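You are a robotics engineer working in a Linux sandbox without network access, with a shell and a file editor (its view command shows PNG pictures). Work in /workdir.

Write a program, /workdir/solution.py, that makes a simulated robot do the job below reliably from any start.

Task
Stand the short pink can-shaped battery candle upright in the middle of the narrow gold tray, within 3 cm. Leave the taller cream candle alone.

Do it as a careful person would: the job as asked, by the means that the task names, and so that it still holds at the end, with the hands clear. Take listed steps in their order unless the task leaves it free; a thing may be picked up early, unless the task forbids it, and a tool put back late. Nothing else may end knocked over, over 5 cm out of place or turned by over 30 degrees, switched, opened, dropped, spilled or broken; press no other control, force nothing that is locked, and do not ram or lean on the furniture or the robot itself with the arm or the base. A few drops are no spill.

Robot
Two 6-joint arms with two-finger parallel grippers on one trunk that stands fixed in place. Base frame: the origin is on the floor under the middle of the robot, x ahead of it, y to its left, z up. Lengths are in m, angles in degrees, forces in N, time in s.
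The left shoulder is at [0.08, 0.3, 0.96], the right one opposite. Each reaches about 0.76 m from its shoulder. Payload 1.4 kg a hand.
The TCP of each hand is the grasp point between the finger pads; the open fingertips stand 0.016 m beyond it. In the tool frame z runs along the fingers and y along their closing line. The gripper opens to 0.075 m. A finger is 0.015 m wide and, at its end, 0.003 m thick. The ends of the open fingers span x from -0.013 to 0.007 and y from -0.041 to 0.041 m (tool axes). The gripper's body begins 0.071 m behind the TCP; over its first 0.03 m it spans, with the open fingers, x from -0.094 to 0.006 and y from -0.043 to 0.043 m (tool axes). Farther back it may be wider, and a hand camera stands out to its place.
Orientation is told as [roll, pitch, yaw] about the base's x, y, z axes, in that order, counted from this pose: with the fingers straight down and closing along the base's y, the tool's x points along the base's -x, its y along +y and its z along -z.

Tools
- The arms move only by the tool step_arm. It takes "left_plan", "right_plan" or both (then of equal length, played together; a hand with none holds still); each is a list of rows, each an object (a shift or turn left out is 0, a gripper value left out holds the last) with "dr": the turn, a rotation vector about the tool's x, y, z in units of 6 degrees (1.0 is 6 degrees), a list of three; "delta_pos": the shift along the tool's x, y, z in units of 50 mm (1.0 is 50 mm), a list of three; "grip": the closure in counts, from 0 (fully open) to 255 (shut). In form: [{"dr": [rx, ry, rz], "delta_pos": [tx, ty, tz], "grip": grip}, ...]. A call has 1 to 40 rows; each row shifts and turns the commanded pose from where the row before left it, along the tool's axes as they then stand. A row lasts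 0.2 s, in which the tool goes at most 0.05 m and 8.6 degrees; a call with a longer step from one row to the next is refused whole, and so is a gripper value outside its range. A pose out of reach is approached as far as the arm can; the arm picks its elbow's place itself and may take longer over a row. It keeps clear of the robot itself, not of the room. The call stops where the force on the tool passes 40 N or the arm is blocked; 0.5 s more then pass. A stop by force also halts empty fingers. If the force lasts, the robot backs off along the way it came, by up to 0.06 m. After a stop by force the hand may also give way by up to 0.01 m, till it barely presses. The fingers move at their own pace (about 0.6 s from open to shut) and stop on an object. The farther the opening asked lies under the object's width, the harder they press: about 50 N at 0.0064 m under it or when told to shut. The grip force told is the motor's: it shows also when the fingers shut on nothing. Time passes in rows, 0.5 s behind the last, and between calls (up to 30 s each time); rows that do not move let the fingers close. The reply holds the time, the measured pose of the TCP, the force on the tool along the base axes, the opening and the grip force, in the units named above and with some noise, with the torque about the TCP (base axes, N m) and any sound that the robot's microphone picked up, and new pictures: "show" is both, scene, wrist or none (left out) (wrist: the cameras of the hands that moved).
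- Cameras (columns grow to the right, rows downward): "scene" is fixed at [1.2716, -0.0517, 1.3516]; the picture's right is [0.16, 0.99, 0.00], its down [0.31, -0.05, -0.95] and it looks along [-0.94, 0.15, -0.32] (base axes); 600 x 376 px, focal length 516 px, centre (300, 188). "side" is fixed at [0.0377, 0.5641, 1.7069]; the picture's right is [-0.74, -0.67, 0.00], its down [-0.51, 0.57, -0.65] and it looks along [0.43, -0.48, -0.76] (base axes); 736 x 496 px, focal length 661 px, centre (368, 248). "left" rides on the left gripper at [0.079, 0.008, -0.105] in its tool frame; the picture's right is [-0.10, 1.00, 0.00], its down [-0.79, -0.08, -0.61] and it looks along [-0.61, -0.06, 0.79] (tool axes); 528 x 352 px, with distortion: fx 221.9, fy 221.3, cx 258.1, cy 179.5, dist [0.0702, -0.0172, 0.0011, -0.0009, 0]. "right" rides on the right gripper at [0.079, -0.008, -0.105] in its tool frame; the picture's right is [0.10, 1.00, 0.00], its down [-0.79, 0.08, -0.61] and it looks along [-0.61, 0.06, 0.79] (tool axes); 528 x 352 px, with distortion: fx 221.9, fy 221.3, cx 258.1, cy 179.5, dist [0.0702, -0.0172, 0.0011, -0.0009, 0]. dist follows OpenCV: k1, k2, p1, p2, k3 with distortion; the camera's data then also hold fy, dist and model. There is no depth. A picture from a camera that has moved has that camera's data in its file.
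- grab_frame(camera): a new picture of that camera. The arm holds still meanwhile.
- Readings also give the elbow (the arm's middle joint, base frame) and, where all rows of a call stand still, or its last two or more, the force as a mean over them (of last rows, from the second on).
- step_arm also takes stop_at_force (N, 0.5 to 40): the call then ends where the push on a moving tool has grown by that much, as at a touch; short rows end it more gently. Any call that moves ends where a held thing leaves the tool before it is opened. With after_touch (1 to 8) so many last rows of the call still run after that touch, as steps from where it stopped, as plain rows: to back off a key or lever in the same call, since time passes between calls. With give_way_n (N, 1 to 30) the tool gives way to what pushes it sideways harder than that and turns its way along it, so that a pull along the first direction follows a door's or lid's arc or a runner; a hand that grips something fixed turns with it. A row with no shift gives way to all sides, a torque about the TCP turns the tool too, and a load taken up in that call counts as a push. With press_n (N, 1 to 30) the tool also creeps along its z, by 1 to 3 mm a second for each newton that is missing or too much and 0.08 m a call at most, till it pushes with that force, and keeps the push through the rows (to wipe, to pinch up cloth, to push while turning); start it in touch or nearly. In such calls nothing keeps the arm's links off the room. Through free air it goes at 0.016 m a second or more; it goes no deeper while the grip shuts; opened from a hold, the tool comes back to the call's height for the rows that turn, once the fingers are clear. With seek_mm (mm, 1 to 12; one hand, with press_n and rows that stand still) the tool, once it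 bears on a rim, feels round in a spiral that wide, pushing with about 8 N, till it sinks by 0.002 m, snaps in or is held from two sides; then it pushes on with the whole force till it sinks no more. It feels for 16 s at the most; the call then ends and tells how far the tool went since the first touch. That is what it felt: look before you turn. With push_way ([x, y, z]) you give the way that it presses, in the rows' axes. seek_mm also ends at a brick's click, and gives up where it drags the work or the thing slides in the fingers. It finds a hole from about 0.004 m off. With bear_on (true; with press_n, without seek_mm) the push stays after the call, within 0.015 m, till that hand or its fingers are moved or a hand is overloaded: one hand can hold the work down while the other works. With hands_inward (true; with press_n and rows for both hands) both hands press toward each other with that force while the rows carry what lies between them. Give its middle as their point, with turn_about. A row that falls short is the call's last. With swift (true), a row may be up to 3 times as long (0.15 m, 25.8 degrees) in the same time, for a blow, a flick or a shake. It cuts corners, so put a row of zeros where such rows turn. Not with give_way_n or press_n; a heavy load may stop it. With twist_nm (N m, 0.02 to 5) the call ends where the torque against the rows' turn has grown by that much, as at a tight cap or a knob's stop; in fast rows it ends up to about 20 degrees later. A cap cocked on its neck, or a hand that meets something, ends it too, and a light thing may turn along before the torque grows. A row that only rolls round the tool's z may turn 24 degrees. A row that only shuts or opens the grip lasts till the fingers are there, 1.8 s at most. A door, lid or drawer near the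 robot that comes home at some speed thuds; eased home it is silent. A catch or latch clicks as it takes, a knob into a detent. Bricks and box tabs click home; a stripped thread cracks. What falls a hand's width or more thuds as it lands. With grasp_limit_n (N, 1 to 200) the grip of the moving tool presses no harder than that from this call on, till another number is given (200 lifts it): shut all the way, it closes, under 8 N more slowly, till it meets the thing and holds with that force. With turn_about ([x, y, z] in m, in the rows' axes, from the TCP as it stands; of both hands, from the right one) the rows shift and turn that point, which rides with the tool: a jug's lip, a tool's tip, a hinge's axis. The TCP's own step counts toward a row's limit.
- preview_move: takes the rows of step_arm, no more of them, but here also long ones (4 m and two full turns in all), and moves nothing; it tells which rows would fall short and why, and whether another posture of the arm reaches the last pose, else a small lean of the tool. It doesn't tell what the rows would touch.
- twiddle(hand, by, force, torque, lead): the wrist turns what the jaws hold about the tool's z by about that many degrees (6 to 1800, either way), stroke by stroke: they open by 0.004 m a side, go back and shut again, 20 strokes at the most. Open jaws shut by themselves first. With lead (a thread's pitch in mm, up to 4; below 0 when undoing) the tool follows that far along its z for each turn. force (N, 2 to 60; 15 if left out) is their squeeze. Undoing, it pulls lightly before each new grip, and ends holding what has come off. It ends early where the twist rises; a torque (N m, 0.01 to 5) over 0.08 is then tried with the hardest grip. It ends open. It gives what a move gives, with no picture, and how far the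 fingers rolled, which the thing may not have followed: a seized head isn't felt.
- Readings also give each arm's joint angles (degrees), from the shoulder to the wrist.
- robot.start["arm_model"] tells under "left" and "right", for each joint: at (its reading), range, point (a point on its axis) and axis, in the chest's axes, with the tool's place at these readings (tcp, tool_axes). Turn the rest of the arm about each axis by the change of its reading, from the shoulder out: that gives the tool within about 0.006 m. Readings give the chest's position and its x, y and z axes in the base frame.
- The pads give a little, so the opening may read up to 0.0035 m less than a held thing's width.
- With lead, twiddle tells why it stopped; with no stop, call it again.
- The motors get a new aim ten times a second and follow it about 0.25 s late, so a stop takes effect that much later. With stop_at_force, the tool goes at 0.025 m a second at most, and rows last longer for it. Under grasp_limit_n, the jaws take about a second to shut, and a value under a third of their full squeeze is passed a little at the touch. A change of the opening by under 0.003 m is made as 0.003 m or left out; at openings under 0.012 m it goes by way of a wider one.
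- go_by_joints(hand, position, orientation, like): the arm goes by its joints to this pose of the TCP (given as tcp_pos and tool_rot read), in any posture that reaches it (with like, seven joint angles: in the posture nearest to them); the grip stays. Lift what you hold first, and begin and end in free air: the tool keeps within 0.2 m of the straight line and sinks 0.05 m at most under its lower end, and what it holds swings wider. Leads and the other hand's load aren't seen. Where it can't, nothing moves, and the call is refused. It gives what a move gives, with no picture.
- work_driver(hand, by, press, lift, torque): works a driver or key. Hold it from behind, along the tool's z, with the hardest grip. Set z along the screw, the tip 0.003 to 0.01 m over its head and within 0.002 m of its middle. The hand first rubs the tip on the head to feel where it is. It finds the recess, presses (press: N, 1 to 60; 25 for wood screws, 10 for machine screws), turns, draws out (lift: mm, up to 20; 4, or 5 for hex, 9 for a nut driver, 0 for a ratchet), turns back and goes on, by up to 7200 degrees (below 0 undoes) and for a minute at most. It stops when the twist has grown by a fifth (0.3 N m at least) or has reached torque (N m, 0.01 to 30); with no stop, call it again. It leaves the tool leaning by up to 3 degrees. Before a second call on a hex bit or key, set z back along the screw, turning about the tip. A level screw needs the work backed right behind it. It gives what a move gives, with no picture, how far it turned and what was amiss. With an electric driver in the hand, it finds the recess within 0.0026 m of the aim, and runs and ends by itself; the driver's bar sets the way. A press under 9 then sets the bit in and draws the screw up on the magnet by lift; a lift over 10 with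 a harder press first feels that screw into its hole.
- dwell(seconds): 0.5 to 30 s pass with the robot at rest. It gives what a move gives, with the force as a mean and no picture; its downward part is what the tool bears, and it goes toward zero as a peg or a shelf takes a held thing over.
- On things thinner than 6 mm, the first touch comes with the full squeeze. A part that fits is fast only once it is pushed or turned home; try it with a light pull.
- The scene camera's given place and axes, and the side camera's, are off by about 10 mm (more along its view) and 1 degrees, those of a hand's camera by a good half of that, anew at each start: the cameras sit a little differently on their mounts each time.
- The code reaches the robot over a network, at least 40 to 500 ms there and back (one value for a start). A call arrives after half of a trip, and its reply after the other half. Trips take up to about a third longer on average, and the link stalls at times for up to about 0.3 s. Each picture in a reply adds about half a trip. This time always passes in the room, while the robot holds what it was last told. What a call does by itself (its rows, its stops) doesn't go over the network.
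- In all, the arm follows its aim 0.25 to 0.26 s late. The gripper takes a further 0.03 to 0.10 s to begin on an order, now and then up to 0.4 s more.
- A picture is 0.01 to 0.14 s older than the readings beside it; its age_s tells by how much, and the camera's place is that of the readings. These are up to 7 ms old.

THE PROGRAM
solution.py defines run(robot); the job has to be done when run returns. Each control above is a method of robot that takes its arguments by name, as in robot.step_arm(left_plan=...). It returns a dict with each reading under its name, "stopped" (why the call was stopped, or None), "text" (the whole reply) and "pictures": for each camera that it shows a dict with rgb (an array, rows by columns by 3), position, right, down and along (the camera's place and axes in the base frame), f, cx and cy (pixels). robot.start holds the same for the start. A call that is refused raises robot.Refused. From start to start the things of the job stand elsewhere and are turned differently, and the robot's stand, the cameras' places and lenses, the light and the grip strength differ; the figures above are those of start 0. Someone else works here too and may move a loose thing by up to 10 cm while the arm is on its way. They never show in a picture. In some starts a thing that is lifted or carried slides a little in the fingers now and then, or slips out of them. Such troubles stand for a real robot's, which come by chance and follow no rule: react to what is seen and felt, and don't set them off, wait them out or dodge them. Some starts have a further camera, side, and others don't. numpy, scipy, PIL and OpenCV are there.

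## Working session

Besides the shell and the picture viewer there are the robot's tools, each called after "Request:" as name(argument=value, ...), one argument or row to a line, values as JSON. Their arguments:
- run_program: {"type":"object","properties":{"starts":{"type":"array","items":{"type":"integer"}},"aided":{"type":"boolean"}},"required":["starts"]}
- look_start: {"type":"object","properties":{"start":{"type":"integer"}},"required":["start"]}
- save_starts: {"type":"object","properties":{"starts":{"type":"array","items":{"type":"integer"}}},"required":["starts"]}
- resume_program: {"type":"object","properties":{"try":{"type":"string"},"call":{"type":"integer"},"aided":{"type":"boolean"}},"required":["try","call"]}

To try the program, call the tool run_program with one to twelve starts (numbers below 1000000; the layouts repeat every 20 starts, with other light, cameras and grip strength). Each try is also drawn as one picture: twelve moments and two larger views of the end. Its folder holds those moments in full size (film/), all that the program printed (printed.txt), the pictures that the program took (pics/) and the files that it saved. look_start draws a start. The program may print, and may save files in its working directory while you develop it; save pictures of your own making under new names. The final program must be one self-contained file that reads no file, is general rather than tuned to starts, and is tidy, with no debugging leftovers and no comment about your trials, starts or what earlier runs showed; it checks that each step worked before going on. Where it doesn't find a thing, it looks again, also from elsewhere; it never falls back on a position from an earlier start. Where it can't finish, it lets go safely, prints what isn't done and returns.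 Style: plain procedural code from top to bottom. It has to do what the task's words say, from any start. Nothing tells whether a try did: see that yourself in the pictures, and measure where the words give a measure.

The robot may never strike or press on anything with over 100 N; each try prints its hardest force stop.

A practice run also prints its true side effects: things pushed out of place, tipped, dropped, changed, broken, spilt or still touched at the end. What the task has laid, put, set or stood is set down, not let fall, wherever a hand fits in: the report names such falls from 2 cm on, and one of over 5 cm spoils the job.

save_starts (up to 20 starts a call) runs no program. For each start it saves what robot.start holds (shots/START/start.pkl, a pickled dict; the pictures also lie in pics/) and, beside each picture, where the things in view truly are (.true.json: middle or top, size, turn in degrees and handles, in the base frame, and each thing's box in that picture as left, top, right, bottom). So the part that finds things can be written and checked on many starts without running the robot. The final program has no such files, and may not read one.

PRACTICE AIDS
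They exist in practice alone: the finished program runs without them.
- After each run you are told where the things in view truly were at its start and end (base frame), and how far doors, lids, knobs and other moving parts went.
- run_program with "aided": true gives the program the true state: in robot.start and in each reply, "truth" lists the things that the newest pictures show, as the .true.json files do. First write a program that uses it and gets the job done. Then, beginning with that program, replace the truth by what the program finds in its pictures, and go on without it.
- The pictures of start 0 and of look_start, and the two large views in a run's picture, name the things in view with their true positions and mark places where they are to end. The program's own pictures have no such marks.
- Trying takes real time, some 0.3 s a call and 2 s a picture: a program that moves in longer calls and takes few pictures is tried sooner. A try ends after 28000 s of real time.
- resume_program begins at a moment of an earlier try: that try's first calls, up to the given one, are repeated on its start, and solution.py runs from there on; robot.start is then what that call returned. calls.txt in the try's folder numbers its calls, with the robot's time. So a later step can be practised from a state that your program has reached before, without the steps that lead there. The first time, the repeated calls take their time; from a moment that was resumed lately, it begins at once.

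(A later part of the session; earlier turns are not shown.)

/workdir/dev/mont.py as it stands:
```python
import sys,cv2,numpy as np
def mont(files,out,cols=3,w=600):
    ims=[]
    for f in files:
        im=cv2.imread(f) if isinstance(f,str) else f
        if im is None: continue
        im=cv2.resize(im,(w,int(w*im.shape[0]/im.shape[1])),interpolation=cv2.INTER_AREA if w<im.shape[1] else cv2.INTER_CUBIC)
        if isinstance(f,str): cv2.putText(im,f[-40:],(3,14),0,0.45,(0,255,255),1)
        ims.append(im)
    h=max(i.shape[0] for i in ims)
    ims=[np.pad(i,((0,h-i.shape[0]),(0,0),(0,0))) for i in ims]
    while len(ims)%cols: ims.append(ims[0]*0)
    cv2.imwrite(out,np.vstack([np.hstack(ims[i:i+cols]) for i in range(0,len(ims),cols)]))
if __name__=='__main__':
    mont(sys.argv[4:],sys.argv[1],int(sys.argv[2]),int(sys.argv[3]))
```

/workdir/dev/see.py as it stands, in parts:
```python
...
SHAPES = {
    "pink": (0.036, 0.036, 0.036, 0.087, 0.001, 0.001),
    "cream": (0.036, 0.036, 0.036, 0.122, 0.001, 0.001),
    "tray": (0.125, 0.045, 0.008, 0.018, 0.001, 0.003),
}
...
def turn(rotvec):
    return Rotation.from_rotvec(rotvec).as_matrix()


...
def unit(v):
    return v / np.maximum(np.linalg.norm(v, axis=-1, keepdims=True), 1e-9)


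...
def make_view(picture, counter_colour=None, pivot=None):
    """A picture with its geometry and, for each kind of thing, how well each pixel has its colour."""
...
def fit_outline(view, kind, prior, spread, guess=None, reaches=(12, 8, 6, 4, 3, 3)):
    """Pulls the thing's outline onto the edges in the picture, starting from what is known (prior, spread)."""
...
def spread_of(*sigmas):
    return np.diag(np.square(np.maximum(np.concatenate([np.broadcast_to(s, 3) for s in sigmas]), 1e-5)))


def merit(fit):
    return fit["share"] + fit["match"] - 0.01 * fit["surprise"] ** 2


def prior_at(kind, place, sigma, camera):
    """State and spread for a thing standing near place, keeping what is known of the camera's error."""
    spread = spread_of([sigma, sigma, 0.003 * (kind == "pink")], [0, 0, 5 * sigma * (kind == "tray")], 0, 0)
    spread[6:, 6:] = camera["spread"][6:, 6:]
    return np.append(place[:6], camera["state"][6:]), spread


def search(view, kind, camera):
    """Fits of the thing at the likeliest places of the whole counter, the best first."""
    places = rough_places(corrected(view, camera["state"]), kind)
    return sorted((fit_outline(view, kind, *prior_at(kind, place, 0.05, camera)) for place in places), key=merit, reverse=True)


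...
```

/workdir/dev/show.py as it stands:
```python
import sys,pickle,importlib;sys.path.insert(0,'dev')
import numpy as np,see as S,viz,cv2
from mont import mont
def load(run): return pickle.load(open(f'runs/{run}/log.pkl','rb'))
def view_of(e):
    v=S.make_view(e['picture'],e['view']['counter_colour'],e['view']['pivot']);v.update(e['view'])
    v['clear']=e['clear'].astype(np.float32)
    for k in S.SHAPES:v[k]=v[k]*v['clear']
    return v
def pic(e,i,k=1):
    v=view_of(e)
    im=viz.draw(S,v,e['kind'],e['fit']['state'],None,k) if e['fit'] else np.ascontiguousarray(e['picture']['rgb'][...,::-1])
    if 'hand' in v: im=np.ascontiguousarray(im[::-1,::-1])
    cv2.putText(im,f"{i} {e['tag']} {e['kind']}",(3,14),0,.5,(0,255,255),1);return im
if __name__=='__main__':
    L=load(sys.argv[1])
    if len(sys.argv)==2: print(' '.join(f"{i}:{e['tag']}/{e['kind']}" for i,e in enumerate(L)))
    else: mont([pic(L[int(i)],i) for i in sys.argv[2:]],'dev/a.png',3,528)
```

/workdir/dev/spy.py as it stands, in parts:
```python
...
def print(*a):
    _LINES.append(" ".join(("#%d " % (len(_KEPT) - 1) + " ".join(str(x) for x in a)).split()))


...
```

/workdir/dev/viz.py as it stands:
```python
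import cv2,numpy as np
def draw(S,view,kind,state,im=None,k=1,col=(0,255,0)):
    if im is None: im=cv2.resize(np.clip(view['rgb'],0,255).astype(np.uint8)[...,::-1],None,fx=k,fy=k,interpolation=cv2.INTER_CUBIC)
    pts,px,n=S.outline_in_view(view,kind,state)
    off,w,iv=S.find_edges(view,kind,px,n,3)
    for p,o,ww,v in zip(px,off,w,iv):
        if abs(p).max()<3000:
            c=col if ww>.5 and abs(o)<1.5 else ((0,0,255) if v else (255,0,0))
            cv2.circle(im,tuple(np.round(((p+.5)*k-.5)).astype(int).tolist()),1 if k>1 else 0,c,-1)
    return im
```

View /workdir/dev/a.png

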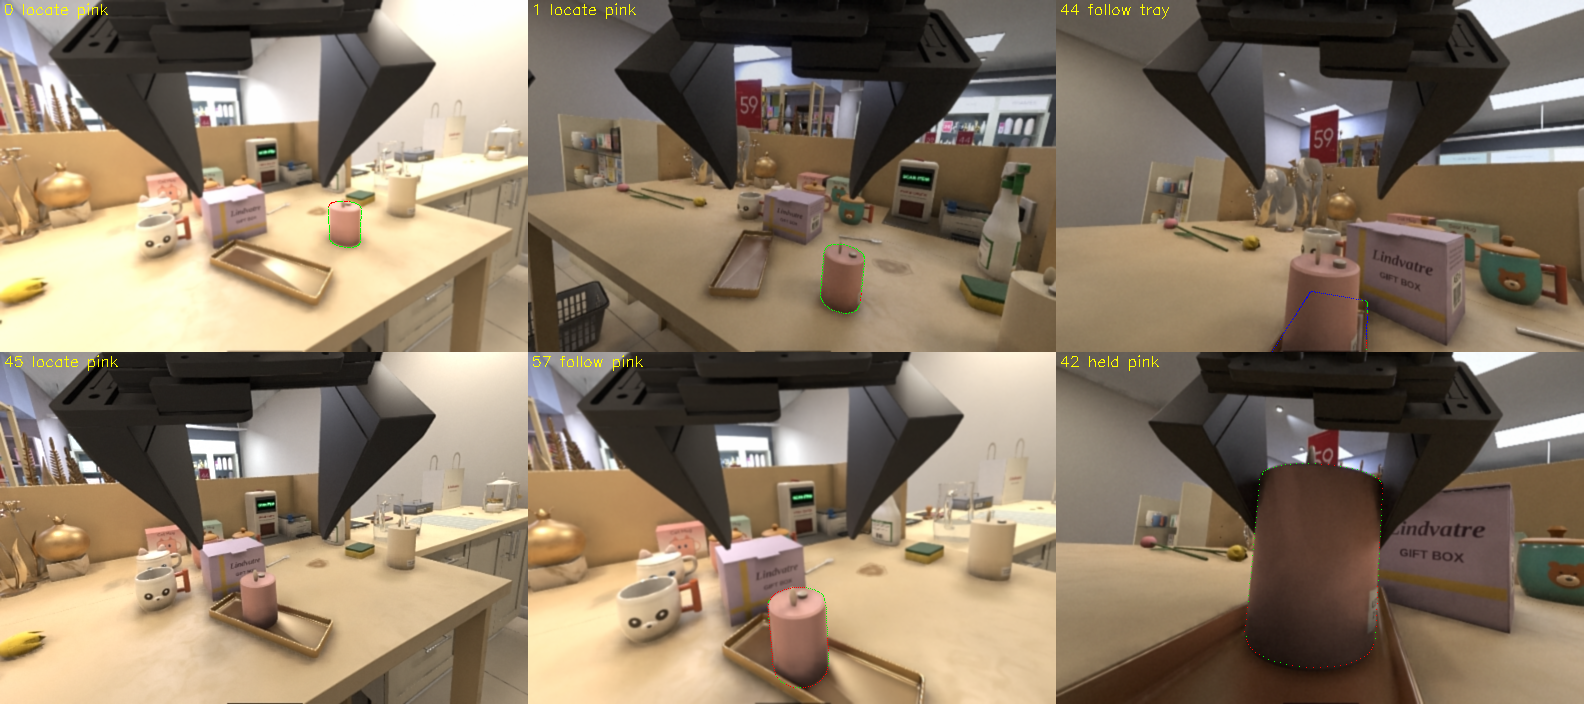

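```bash
cd /workdir && python3 - <<'EOF'
import glob,numpy as np,json
from PIL import Image
for r,c,n in(('009_start10','left',9),('009_start10','right',4),('009_start18','left',6),('009_start18','right',26),('006_start4','left',8)):
    print(r,c)
    for f in sorted(glob.glob(f'runs/{r}/pics/*_{c}.png'))[:n]:
        a=np.array(Image.open(f))[...,:3]
        print('  ',f[-14:],a.mean((0,1)).round(),'sat %.2f'%(a[...,0]>=250).mean(), np.median(a[300:,20:120].reshape(-1,3),0))
print(json.load(open('runs/009_start10/pics/012_left.json')))
EOF
python3 dev/mont.py dev/a.png 3 528 $(ls runs/009_start10/pics/*_left.png | head -6)
```

```text
009_start10 left
   s/000_left.png [199. 182. 148.] sat 0.46 [234. 191. 153.]
   s/012_left.png [212. 200. 179.] sat 0.59 [255. 255. 255.]
   s/024_left.png [210. 196. 175.] sat 0.52 [255. 255. 255.]
   s/033_left.png [202. 188. 166.] sat 0.49 [255. 255. 255.]
   s/045_left.png [211. 197. 177.] sat 0.53 [255. 255. 255.]
   s/054_left.png [204. 190. 169.] sat 0.51 [255. 255. 255.]
   s/066_left.png [212. 198. 178.] sat 0.54 [255. 255. 255.]
   s/075_left.png [196. 181. 157.] sat 0.45 [255. 255. 255.]
   s/086_left.png [212. 199. 179.] sat 0.55 [255. 255. 255.]
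009_start10 right
   /000_right.png [108.  90.  69.] sat 0.00 [82. 75. 67.]
   /016_right.png [127. 108.  87.] sat 0.00 [64. 57. 50.]
   /037_right.png [117.  99.  80.] sat 0.00 [58. 52. 45.]
   /058_right.png [115.  97.  78.] sat 0.00 [57. 51. 44.]
009_start18 left
   s/000_left.png [136. 118.  95.] sat 0.04 [248. 214. 170.]
   s/012_left.png [183. 167. 142.] sat 0.34 [255. 255. 252.]
   s/076_left.png [156. 137. 114.] sat 0.09 [243. 228. 206.]
   s/088_left.png [166. 145. 120.] sat 0.08 [233. 218. 199.]
   s/097_left.png [151. 132. 109.] sat 0.05 [232. 217. 196.]
   s/109_left.png [167. 146. 121.] sat 0.09 [237. 221. 201.]
009_start18 right
   /000_right.png [98. 84. 67.] sat 0.00 [185. 161. 127.]
   /016_right.png [105.  92.  78.] sat 0.00 [111. 106. 101.]
   /024_right.png [98. 87. 74.] sat 0.00 [104.  98.  90.]
   /026_right.png [108.  94.  78.] sat 0.00 [112. 105.  98.]
   /029_right.png [109.  95.  78.] sat 0.00 [112. 105.  98.]
   /031_right.png [98. 85. 70.] sat 0.00 [101.  95.  88.]
   /033_right.png [102.  88.  72.] sat 0.00 [106. 100.  93.]
   /035_right.png [106.  90.  74.] sat 0.00 [107. 101.  94.]
   /039_right.png [95. 80. 66.] sat 0.00 [94. 90. 84.]
   /041_right.png [103.  87.  72.] sat 0.00 [105. 100.  94.]
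   /044_right.png [96. 82. 67.] sat 0.00 [100.  95.  89.]
   /046_right.png [98. 83. 69.] sat 0.00 [103.  98.  93.]
   /048_right.png [105.  89.  74.] sat 0.00 [111. 105. 100.]
   /050_right.png [102.  87.  72.] sat 0.00 [108. 103.  97.]
   /053_right.png [104.  89.  74.] sat 0.00 [111. 106. 100.]
   /055_right.png [98. 84. 70.] sat 0.00 [107. 102.  97.]
   /057_right.png [107.  91.  76.] sat 0.01 [119. 113. 108.]
   /059_right.png [103.  87.  73.] sat 0.00 [116. 111. 105.]
   /062_right.png [92. 77. 64.] sat 0.00 [106. 101.  96.]
   /064_right.png [98. 82. 69.] sat 0.00 [113. 108. 102.]
   /066_right.png [100.  85.  71.] sat 0.01 [118. 113. 106.]
   /071_right.png [112.  98.  84.] sat 0.00 [122. 118. 115.]
   /080_right.png [111.  98.  82.] sat 0.00 [114. 109. 103.]
   /101_right.png [105.  92.  77.] sat 0.00 [107. 102.  97.]
   /121_right.png [120. 106.  89.] sat 0.01 [122. 118. 111.]
   /141_right.png [122. 108.  91.] sat 0.01 [125. 120. 114.]
006_start4 left
   s/000_left.png [129. 106.  81.] sat 0.02 [127.  99.  68.]
   s/012_left.png [156. 131. 102.] sat 0.19 [254. 229. 193.]
   s/024_left.png [149. 125. 102.] sat 0.05 [242. 211. 177.]
   s/026_left.png [141. 117.  94.] sat 0.04 [241. 210. 176.]
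   s/029_left.png [135. 110.  87.] sat 0.04 [254. 242. 204.]
   s/031_left.png [148. 122.  97.] sat 0.08 [254. 252. 218.]
   s/033_left.png [139. 114.  90.] sat 0.04 [253. 236. 198.]
   s/035_left.png [135. 110.  87.] sat 0.03 [253. 230. 193.]
{'position': [0.1809, 0.2525, 1.209], 'right': [0.4784, 0.8753, 0.0698], 'down': [0.157, -0.1635, 0.9739], 'along': [0.864, -0.4551, -0.2157], 'f': 221.9, 'cx': 258.1, 'cy': 179.5, 'fy': 221.3, 'dist': [0.0702, -0.0172, 0.0011, -0.0009, 0], 'model': 'radial', 'age_s': 0.111}
```

View /workdir/dev/a.png

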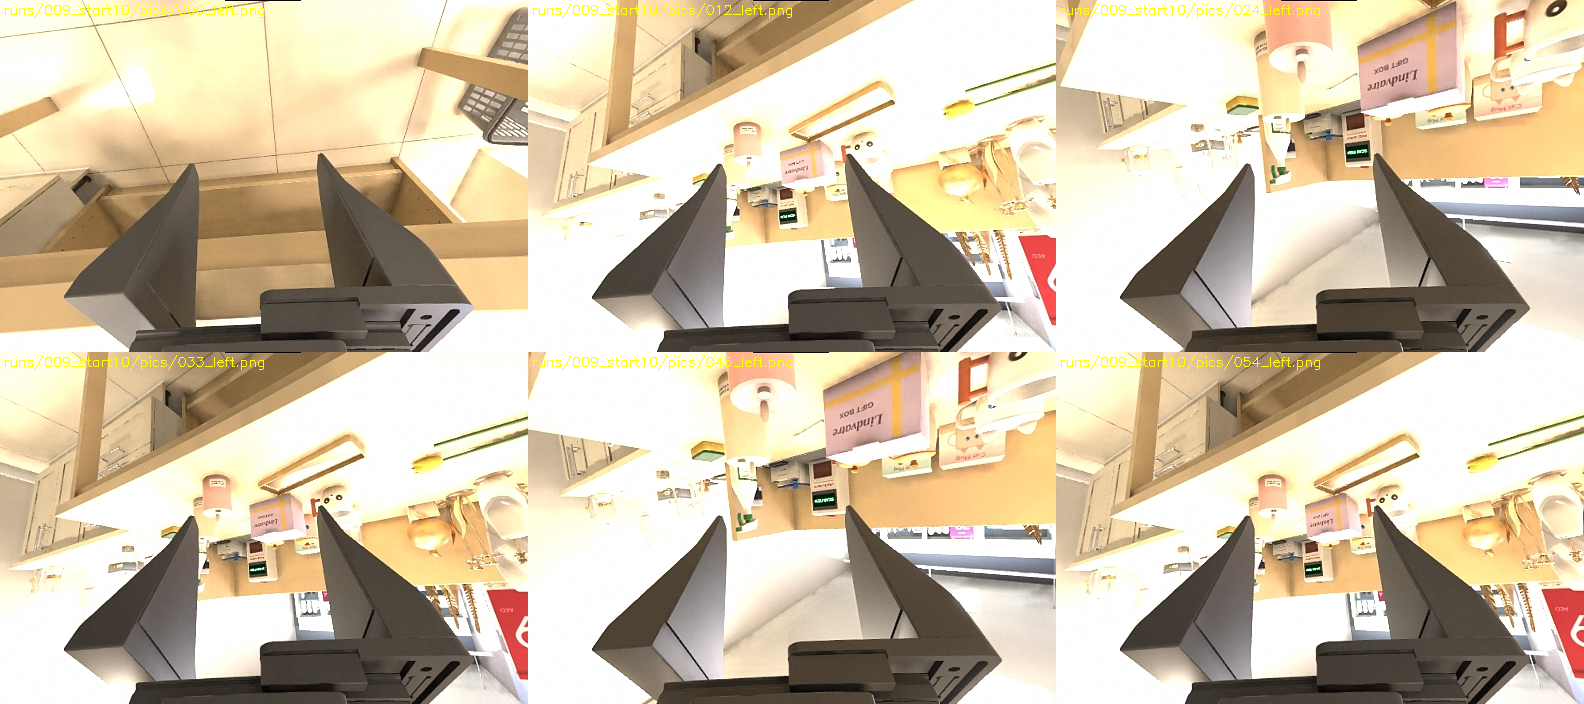

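Request:
save_starts(
  starts=[30,50,70,90,24,44,64,36,56,76,37,57,77,38,58,31,51,21,41,39],
)

```text
shots/30: start.pkl, pics/000_scene.true.json, pics/000_right.true.json, pics/000_left.true.json, pics/000_side.true.json
shots/50: start.pkl, pics/000_scene.true.json, pics/000_right.true.json, pics/000_left.true.json, pics/000_side.true.json
shots/70: start.pkl, pics/000_scene.true.json, pics/000_right.true.json, pics/000_left.true.json, pics/000_side.true.json
shots/90: start.pkl, pics/000_scene.true.json, pics/000_right.true.json, pics/000_left.true.json, pics/000_side.true.json
shots/24: start.pkl, pics/000_scene.true.json, pics/000_right.true.json, pics/000_left.true.json, pics/000_side.true.json
shots/44: start.pkl, pics/000_scene.true.json, pics/000_right.true.json, pics/000_left.true.json, pics/000_side.true.json
shots/64: start.pkl, pics/000_scene.true.json, pics/000_right.true.json, pics/000_left.true.json, pics/000_side.true.json
shots/36: start.pkl, pics/000_scene.true.json, pics/000_right.true.json, pics/000_left.true.json, pics/000_side.true.json
shots/56: start.pkl, pics/000_scene.true.json, pics/000_right.true.json, pics/000_left.true.json, pics/000_side.true.json
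shots/76: start.pkl, pics/000_scene.true.json, pics/000_right.true.json, pics/000_left.true.json, pics/000_side.true.json
shots/37: start.pkl, pics/000_scene.true.json, pics/000_right.true.json, pics/000_left.true.json, pics/000_side.true.json
shots/57: start.pkl, pics/000_scene.true.json, pics/000_right.true.json, pics/000_left.true.json, pics/000_side.true.json
shots/77: start.pkl, pics/000_scene.true.json, pics/000_right.true.json, pics/000_left.true.json, pics/000_side.true.json
shots/38: start.pkl, pics/000_scene.true.json, pics/000_right.true.json, pics/000_left.true.json, pics/000_side.true.json
shots/58: start.pkl, pics/000_scene.true.json, pics/000_right.true.json, pics/000_left.true.json, pics/000_side.true.json
shots/31: start.pkl, pics/000_scene.true.json, pics/000_right.true.json, pics/000_left.true.json, pics/000_side.true.json
shots/51: start.pkl, pics/000_scene.true.json, pics/000_right.true.json, pics/000_left.true.json, pics/000_side.true.json
shots/21: start.pkl, pics/000_scene.true.json, pics/000_right.true.json, pics/000_left.true.json, pics/000_side.true.json
shots/41: start.pkl, pics/000_scene.true.json, pics/000_right.true.json, pics/000_left.true.json, pics/000_side.true.json
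shots/39: start.pkl, pics/000_scene.true.json, pics/000_right.true.json, pics/000_left.true.json, pics/000_side.true.json
```

```bash
cd /workdir && cat > dev/t_cream.py <<'EOF'
import sys,glob,pickle;sys.path.insert(0,'dev')
import numpy as np, see as S
from show import view_of
from multiprocessing import Pool
def one(d):
    L=pickle.load(open(d+'/log.pkl','rb'))
    out=[]
    E=[(i,e) for i,e in enumerate(L) if e['tag']=='locate' and e['kind']=='cream'][:4]
    for i,e in E:
        v=view_of(e);t=e['true']['cream']
        F=S.search(v,'cream',e['cam'])
        good=[f for f in F if np.linalg.norm(f['state'][:2]-t[:2])<0.05];bad=[f for f in F if np.linalg.norm(f['state'][:2]-t[:2])>=0.05]
        best=max((S.fit_outline(v,'cream',*S.prior_at('cream',t+[a,b,0,0,0,0],0.03,e['cam'])) for a in(-.012,0,.012) for b in(-.012,0,.012)),key=S.merit)
        out.append('%2d g%.1f b%.1f o%.1f'%(i,max(map(S.merit,good),default=0),max(map(S.merit,bad),default=0),S.merit(best)))
    return d[5:].ljust(12)+' | '.join(out)
if __name__=='__main__':
    with Pool(8) as p: print('\n'.join(p.map(one,sorted(glob.glob('runs/00[689]_*'),key=lambda d:int(d.split('start')[1])))))
EOF
nproc; OMP_NUM_THREADS=1 python3 dev/t_cream.py
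```

```text
2
008_start0   8 g1.7 b0.7 o1.8 |  9 g0.0 b0.8 o1.9 | 10 g1.7 b0.0 o1.7 | 11 g0.0 b0.7 o1.9
006_start1   8 g0.0 b0.7 o1.4 |  9 g0.0 b0.8 o1.7 | 10 g0.0 b0.5 o1.6 | 11 g1.6 b0.5 o1.6
006_start2   8 g0.0 b0.8 o1.7 |  9 g0.0 b0.7 o1.8 | 10 g1.5 b1.1 o1.5 | 11 g0.0 b1.1 o1.9
008_start3   8 g0.0 b0.8 o1.2 |  9 g0.0 b0.6 o1.7 | 10 g0.0 b0.5 o1.2 | 11 g0.0 b1.0 o2.0
006_start4   8 g0.0 b1.0 o1.6 |  9 g0.0 b0.7 o1.7 | 10 g1.7 b0.4 o1.7 | 11 g1.8 b0.6 o1.9
008_start5   8 g0.0 b1.4 o1.3 |  9 g0.0 b1.1 o1.9 | 10 g1.5 b0.7 o1.5 | 11 g0.0 b0.9 o2.0
008_start6   8 g1.8 b0.8 o1.8 |  9 g0.0 b0.8 o1.8 | 10 g1.6 b0.7 o1.6 | 11 g0.0 b0.8 o1.4
008_start7   8 g1.7 b0.7 o1.7 |  9 g0.0 b0.7 o1.8 | 10 g1.9 b0.5 o1.9 | 11 g0.0 b0.9 o1.9
008_start8   8 g0.0 b1.3 o1.2 |  9 g0.0 b1.0 o1.8 | 10 g1.9 b0.7 o1.9 | 11 g1.7 b0.9 o1.7
008_start9   8 g0.0 b0.8 o0.9 |  9 g0.0 b0.9 o1.7 | 10 g1.8 b0.9 o1.8 | 11 g0.0 b1.0 o1.7
009_start10  8 g0.0 b1.1 o1.1 |  9 g0.0 b0.9 o1.8 | 10 g1.9 b0.0 o1.9 | 11 g0.0 b1.0 o1.8
009_start11  8 g1.9 b0.8 o1.9 |  9 g0.0 b1.0 o1.8 | 10 g1.7 b0.9 o1.7 | 11 g0.0 b1.0 o1.8
009_start12  8 g1.8 b0.9 o1.8 |  9 g0.0 b0.9 o1.8 | 10 g1.9 b0.0 o1.9 | 11 g0.0 b1.0 o1.7
009_start13  8 g0.0 b1.0 o1.2 |  9 g0.0 b0.7 o1.9 | 10 g0.0 b0.9 o1.4 | 11 g0.0 b1.1 o1.7
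006_start14  8 g0.0 b0.9 o1.3 |  9 g0.0 b0.7 o1.8 | 10 g1.8 b0.3 o1.8 | 11 g0.0 b0.7 o1.8
006_start15  8 g0.0 b0.7 o1.2 |  9 g0.0 b0.6 o1.4 | 10 g2.0 b0.8 o2.0 | 11 g0.0 b1.0 o1.7
008_start16  8 g0.0 b1.0 o1.3 |  9 g0.0 b0.7 o1.7 | 10 g1.8 b1.0 o1.8 | 11 g0.0 b0.6 o1.6
006_start16  8 g0.0 b1.0 o1.2 |  9 g0.0 b0.8 o1.7 | 10 g1.8 b1.0 o1.8 | 11 g0.0 b0.6 o1.6
009_start17  8 g0.0 b1.2 o1.9 |  9 g0.0 b0.7 o1.7 | 10 g1.3 b0.5 o1.3 | 11 g1.8 b1.1 o1.8
009_start18  8 g0.0 b1.5 o1.7 |  9 g0.0 b0.7 o1.3 | 10 g2.0 b0.0 o2.0 | 11 g0.0 b1.0 o1.7
009_start19  8 g0.0 b0.9 o1.4 |  9 g0.0 b0.5 o1.4 | 10 g1.8 b0.5 o1.8 | 11 g0.0 b0.9 o1.2
```

```bash
cd /workdir && python3 - <<'EOF'
import glob,numpy as np,os
from PIL import Image
o=[]
for s in sorted(map(int,os.listdir('shots')),key=lambda s:(s%20,s)):
    o.append(str(s)+':'+'/'.join('%.2f'%(np.array(Image.open(f'shots/{s}/pics/000_{c}.png'))[...,0]>=250).mean() for c in('left','right')))
print(' '.join(o))
EOF
python3 - <<'EOF'
import sys,glob,pickle;sys.path.insert(0,'/workdir/dev')
import numpy as np,cv2,os
os.chdir('/workdir')
np.set_printoptions(precision=2,suppress=True)
for d in sorted(glob.glob('runs/00[689]_*'),key=lambda d:int(d.split('start')[1])):
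    L=pickle.load(open(d+'/log.pkl','rb'))
    out=[]
    for e in L[:2]:
        c=e['view']['counter_colour'];m=cv2.erode((~e['clear']).astype(np.uint8),np.ones((9,9)))>0
        r,g,b=np.log(e['picture']['rgb'][m].mean(0))
        out.append('%s %s'%(c[:2],np.array([r-g,g-b,g-c[2]])))
    print(d[5:].ljust(12),' | '.join(out),L[2]['view']['counter_colour'][:2],L[3]['view']['counter_colour'][:2])
EOF
```

```text
0:0.00/0.00 1:0.03/0.01 21:0.00/0.03 41:0.00/0.01 2:0.00/0.01 3:0.00/0.00 4:0.02/0.02 24:0.00/0.00 44:0.01/0.01 64:0.00/0.02 5:0.00/0.00 6:0.00/0.00 7:0.02/0.01 8:0.02/0.01 9:0.00/0.01 10:0.46/0.00 30:0.00/0.01 50:0.00/0.03 70:0.00/0.01 90:0.00/0.01 11:0.00/0.00 31:0.00/0.02 51:0.00/0.00 12:0.01/0.01 13:0.00/0.00 14:0.00/0.00 15:0.00/0.00 16:0.03/0.00 36:0.00/0.02 56:0.03/0.01 76:0.04/0.00 17:0.03/0.01 37:0.01/0.00 57:0.06/0.00 77:0.05/0.02 18:0.04/0.00 38:0.00/0.00 58:0.00/0.01 19:0.00/0.00 39:0.00/0.01
008_start0   [0.11 0.24] [ 0.03  0.08 -1.1 ] | [0.11 0.22] [ 0.04  0.05 -1.18] [0.12 0.27] [0.14 0.26]
006_start1   [0.24 0.31] [ 0.19  0.19 -1.14] | [0.16 0.28] [ 0.12  0.12 -1.32] [0.17 0.29] [0.14 0.28]
006_start2   [0.16 0.28] [ 0.1   0.13 -1.12] | [0.15 0.25] [ 0.08  0.07 -1.26] [0.18 0.32] [0.15 0.28]
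008_start3   [0.15 0.26] [ 0.07  0.1  -1.17] | [0.14 0.23] [ 0.06  0.04 -1.25] [0.14 0.27] [0.19 0.27]
006_start4   [0.19 0.29] [ 0.14  0.14 -1.14] | [0.19 0.27] [ 0.14  0.12 -1.25] [0.23 0.38] [0.14 0.3 ]
008_start5   [0.2  0.31] [ 0.15  0.16 -1.13] | [0.15 0.26] [ 0.06  0.05 -1.21] [0.18 0.31] [0.17 0.29]
008_start6   [0.14 0.26] [ 0.07  0.1  -1.12] | [0.18 0.28] [ 0.08  0.06 -1.08] [0.18 0.32] [0.18 0.31]
008_start7   [0.14 0.25] [ 0.06  0.09 -1.11] | [0.23 0.28] [ 0.19  0.15 -1.34] [0.16 0.31] [0.14 0.28]
008_start8   [0.21 0.36] [ 0.15  0.2  -1.12] | [0.17 0.29] [ 0.09  0.08 -1.23] [0.21 0.35] [0.16 0.32]
008_start9   [0.17 0.27] [ 0.1   0.13 -1.2 ] | [0.18 0.28] [ 0.13  0.12 -1.32] [0.17 0.28] [0.17 0.31]
009_start10  [0.   0.21] [ 0.06  0.07 -0.8 ] | [0.17 0.24] [ 0.09  0.04 -1.2 ] [0.23 0.34] [0.15 0.28]
009_start11  [0.19 0.33] [ 0.12  0.18 -1.13] | [0.17 0.25] [ 0.09  0.06 -1.21] [0.18 0.31] [0.19 0.29]
009_start12  [0.18 0.32] [ 0.11  0.16 -0.93] | [0.16 0.25] [ 0.08  0.07 -1.09] [0.15 0.3 ] [0.24 0.35]
009_start13  [0.17 0.27] [ 0.12  0.12 -1.18] | [0.17 0.28] [ 0.11  0.08 -1.27] [0.15 0.29] [0.18 0.32]
006_start14  [0.19 0.3 ] [ 0.12  0.14 -1.1 ] | [0.15 0.25] [ 0.07  0.06 -1.32] [0.17 0.31] [0.18 0.32]
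006_start15  [0.19 0.27] [ 0.13  0.11 -1.24] | [0.15 0.25] [ 0.11  0.06 -1.23] [0.18 0.3 ] [0.18 0.28]
008_start16  [0.17 0.28] [ 0.09  0.11 -1.04] | [0.19 0.28] [ 0.11  0.06 -1.13] [0.19 0.34] [0.2  0.33]
006_start16  [0.17 0.28] [ 0.09  0.11 -1.04] | [0.19 0.28] [ 0.11  0.06 -1.13] [0.19 0.34] [0.2  0.33]
009_start17  [0.14 0.27] [ 0.08  0.13 -1.12] | [0.17 0.24] [ 0.1   0.05 -1.29] [0.17 0.3 ] [0.17 0.29]
009_start18  [0.08 0.24] [ 0.06  0.06 -1.08] | [0.14 0.22] [ 0.04  0.   -1.24] [0.18 0.28] [0.23 0.31]
009_start19  [0.18 0.29] [ 0.11  0.13 -1.22] | [0.16 0.24] [ 0.09  0.07 -1.37] [0.18 0.3 ] [0.21 0.3 ]
```

```bash
cd /workdir && cat > dev/maps.py <<'EOF'
import sys,pickle;sys.path.insert(0,'dev')
import numpy as np,see as S,cv2
from show import load,view_of,pic
from mont import mont
ims=[]
for a in sys.argv[1:]:
    r,i=a.split(':');e=load(r)[int(i)];v=S.make_view(e['picture'],e['view']['counter_colour'])
    m=(np.dstack([0*v['pink'],v['tray'],v['pink']])*255).astype(np.uint8)
    ims+=[pic(e,i),np.ascontiguousarray(m[::-1,::-1]) if 'hand' in e['view'] else m]
mont(ims,'dev/a.png',4,480)
EOF
python3 dev/maps.py 009_start10:12 009_start18:42 008_start7:48 008_start7:49 006_start2:19 006_start4:53 009_start17:68 009_start17:69
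```

```text
(no output)
```

View /workdir/dev/a.png

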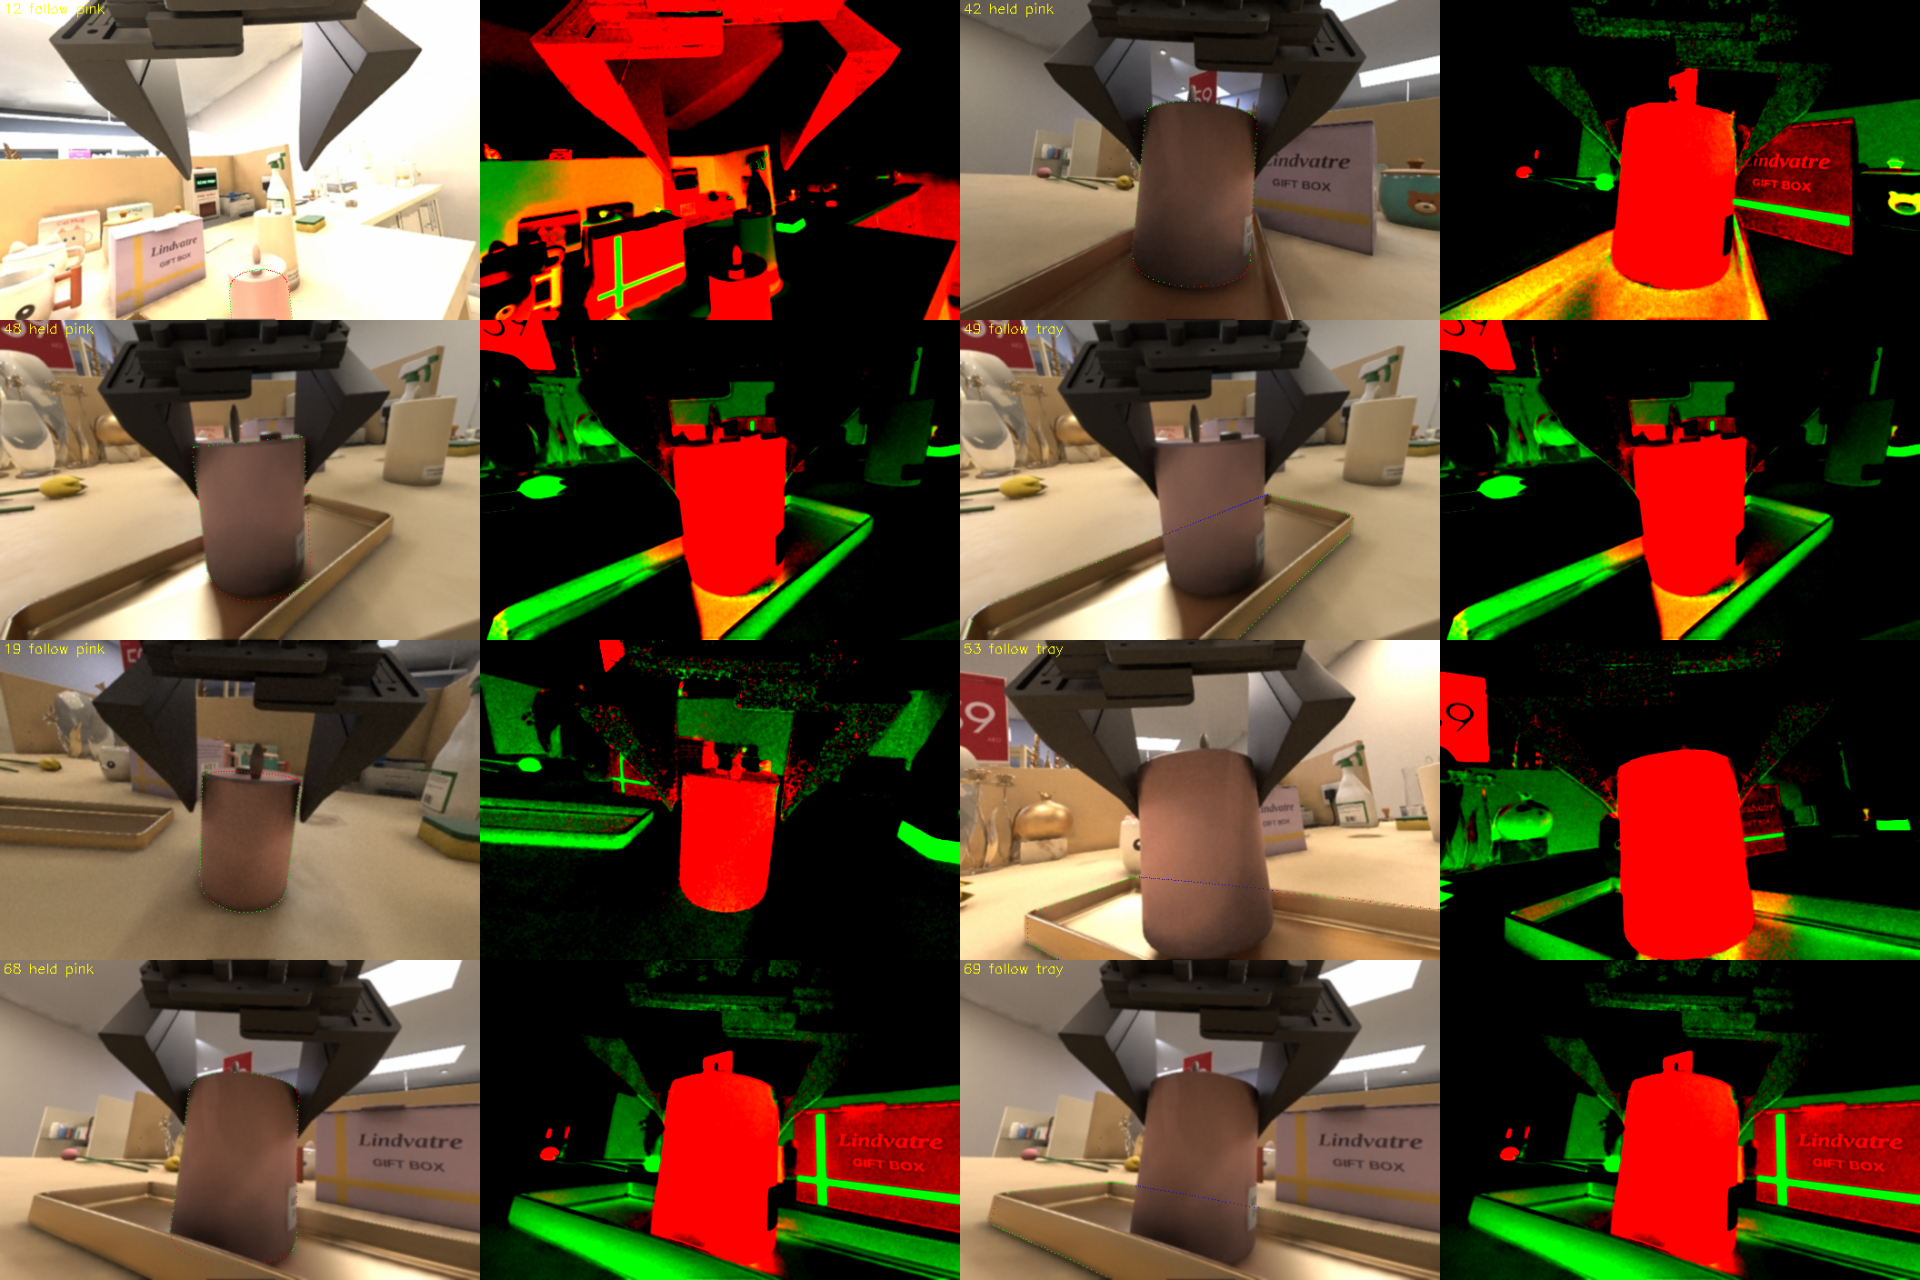

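```bash
cd /workdir && python3 - <<'EOF'
import sys,pickle;sys.path.insert(0,'dev')
import numpy as np,cv2
from show import load
L=load('009_start10');a=L[12]['picture']['rgb'][::-1,::-1]
for n,(x,y) in dict(pinkL=(262,335),pinkM=(285,335),pinkR=(312,340),top=(268,297),box=(180,320),box2=(150,300),cream=(305,255),cream2=(320,275),counter=(230,330),counter2=(380,300),board=(100,220),floor=(490,250),wall=(380,170),finger=(130,90)).items():
    p=a[y-1:y+2,x-1:x+2].reshape(-1,3).mean(0);l=np.log(p+4);print(n,p.round(),(l[:2]-l[1:]).round(2))
L=load('008_start9')
ims=[]
import see as S
from show import view_of
import viz
for r,i in(('008_start7',49),('008_start3',92)):
    e=load(r)[i];im=viz.draw(S,view_of(e),'tray',e['fit']['state'],None,3)[::-1,::-1]
    ims.append(im[480:])
cv2.imwrite('dev/a.png',np.vstack(ims))
EOF
```

```text
pinkL [255. 194. 156.] [0.27 0.21]
pinkM [254. 183. 146.] [0.32 0.22]
pinkR [254. 175. 135.] [0.36 0.26]
top [255. 254. 232.] [0.   0.09]
box [168. 133. 123.] [0.22 0.08]
box2 [252. 188.  91.] [0.29 0.71]
cream [254. 241. 173.] [0.05 0.33]
cream2 [254. 219. 151.] [0.15 0.36]
counter [254. 254. 200.] [-0.    0.24]
counter2 [254. 254. 254.] [-0.  0.]
board [254. 198. 131.] [0.25 0.4 ]
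floor [197. 176. 147.] [0.11 0.17]
wall [254. 254. 253.] [0. 0.]
finger [81. 69. 55.] [0.14 0.22]
```

View /workdir/dev/a.png

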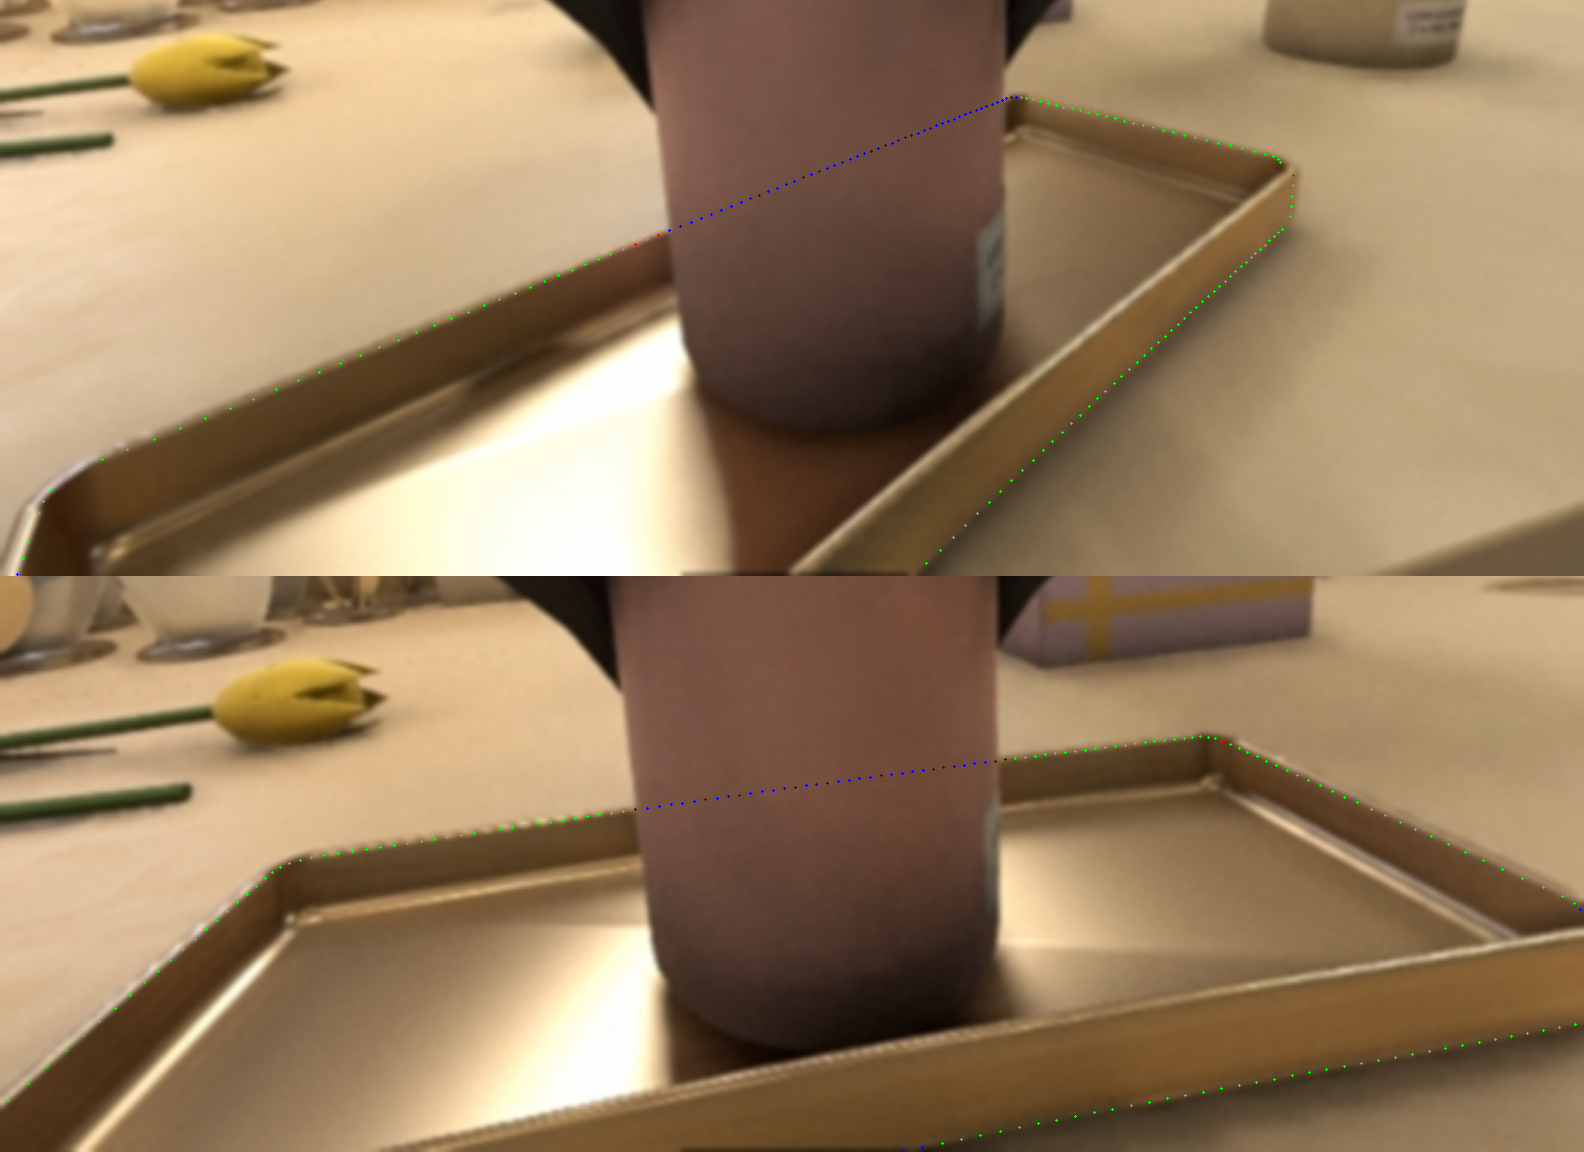

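```bash
cd /workdir && cat > dev/t_cal.py <<'EOF'
import sys,glob,pickle;sys.path.insert(0,'dev')
import numpy as np, see as S
from show import view_of
np.set_printoptions(precision=1,suppress=True)
P=[]
for d in sorted(glob.glob('runs/00[689]_*')):
    L=pickle.load(open(d+'/log.pkl','rb'));n=[]
    for a,b in zip(L,L[1:]):
        if a['tag']=='held' and b['tag']=='follow' and b['kind']=='tray':
            t=b['true'];rel=t['pink'][:3]-t['tray'][:3]
            if np.linalg.norm(rel[:2])<0.03 and rel[2]>0.016: n.append((view_of(a),view_of(b),a,b,rel))
    P+=n[-2:]
print(len(P))
def ev(name):
    E=[];M=[]
    for va,vb,a,b,rel in P:
        fa=S.fit_outline(va,'pink',a['fit']['state'],S.spread_of(0.006,0.06,0,0),reaches=(4,3,3))
        sp=b['cam']['spread']+S.spread_of(0,0,0.01,0.004)
        fb=S.fit_outline(vb,'tray',b['cam']['state'],sp,b['fit']['state'],reaches=(5,4,3,3))
        s=fb['state'];foot=vb['pivot']+s[9:]+S.turn(s[6:9])@(fa['state'][:3]-vb['pivot'])
        h=S.unit((vb['pivot']-vb['position'])*[1,1,0]);ay=S.turn(s[3:6])[:,1];ay=ay*np.sign(ay@h)
        e=(foot-s[:3]-rel)*1000
        E.append([e@ay,e@np.cross(S.UP,ay),e[2]]);M.append([fa['match'],fb['match']])
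    print(name,'across(out),along,z',np.mean(E,0),np.std(E,0),np.abs(E).max(0),np.mean(M,0)*100)
base=dict(S.SHAPES)
ev('base')
for t in [(0.125,0.045,0.008,0.017,0.001,0.003),(0.125,0.045,0.008,0.0165,0.001,0.003),(0.125,0.045,0.008,0.017,0.0015,0.003),(0.125,0.045,0.008,0.0165,0.0005,0.003),(0.125,0.045,0.006,0.0165,0.001,0.003),(0.125,0.045,0.008,0.016,0.001,0.003)]:
    S.SHAPES['tray']=t;ev(t)
S.SHAPES['tray']=(0.125,0.045,0.008,0.017,0.001,0.003)
for p in [(.036,.036,.036,.088,.001,.001),(.036,.036,.036,.087,.002,.001),(.036,.036,.036,.087,0,0),(.0363,.0363,.0363,.087,.001,.001)]:
    S.SHAPES['pink']=p;ev(p)
EOF
OMP_NUM_THREADS=1 python3 dev/t_cal.py
```

```text
40
base across(out),along,z [-1.7  0.9  1.5] [1.3 2.6 1.2] [4.  9.6 4.2] [76.6 92.5]
(0.125, 0.045, 0.008, 0.017, 0.001, 0.003) across(out),along,z [-1.3  0.8  0.4] [1.  2.5 1.2] [2.8 9.4 2.9] [76.6 94. ]
(0.125, 0.045, 0.008, 0.0165, 0.001, 0.003) across(out),along,z [-1.2  0.7 -0.2] [1.  2.4 1.2] [2.6 9.  3.6] [76.6 94.5]
(0.125, 0.045, 0.008, 0.017, 0.0015, 0.003) across(out),along,z [-1.   0.6  0.2] [1.  2.4 1.2] [2.5 8.7 3.4] [76.6 94.4]
(0.125, 0.045, 0.008, 0.0165, 0.0005, 0.003) across(out),along,z [-1.5  0.9 -0. ] [1.1 2.5 1.2] [3.  9.5 3.2] [76.6 93.9]
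(0.125, 0.045, 0.006, 0.0165, 0.001, 0.003) across(out),along,z [-1.2  0.6 -0.1] [1.  2.3 1.2] [3.1 7.9 3.5] [76.6 94.7]
(0.125, 0.045, 0.008, 0.016, 0.001, 0.003) across(out),along,z [-1.   0.7 -0.7] [0.9 2.3 1.2] [2.6 8.  4.2] [76.6 94.5]
(0.036, 0.036, 0.036, 0.088, 0.001, 0.001) across(out),along,z [-0.9  0.7 -0.1] [1.1 2.2 1. ] [2.1 8.6 3. ] [77.6 94. ]
(0.036, 0.036, 0.036, 0.087, 0.002, 0.001) across(out),along,z [-2.2  1.  -0.1] [1.1 2.9 1.4] [ 4.  10.   4.2] [73.7 94. ]
(0.036, 0.036, 0.036, 0.087, 0, 0) across(out),along,z [-0.2  0.5  0.6] [1.1 2.2 1. ] [3.  8.5 2.9] [77.1 94. ]
(0.0363, 0.0363, 0.0363, 0.087, 0.001, 0.001) across(out),along,z [-0.8  0.6  0.1] [1.1 2.5 1.3] [2.4 9.4 3.5] [74.7 94. ]
```

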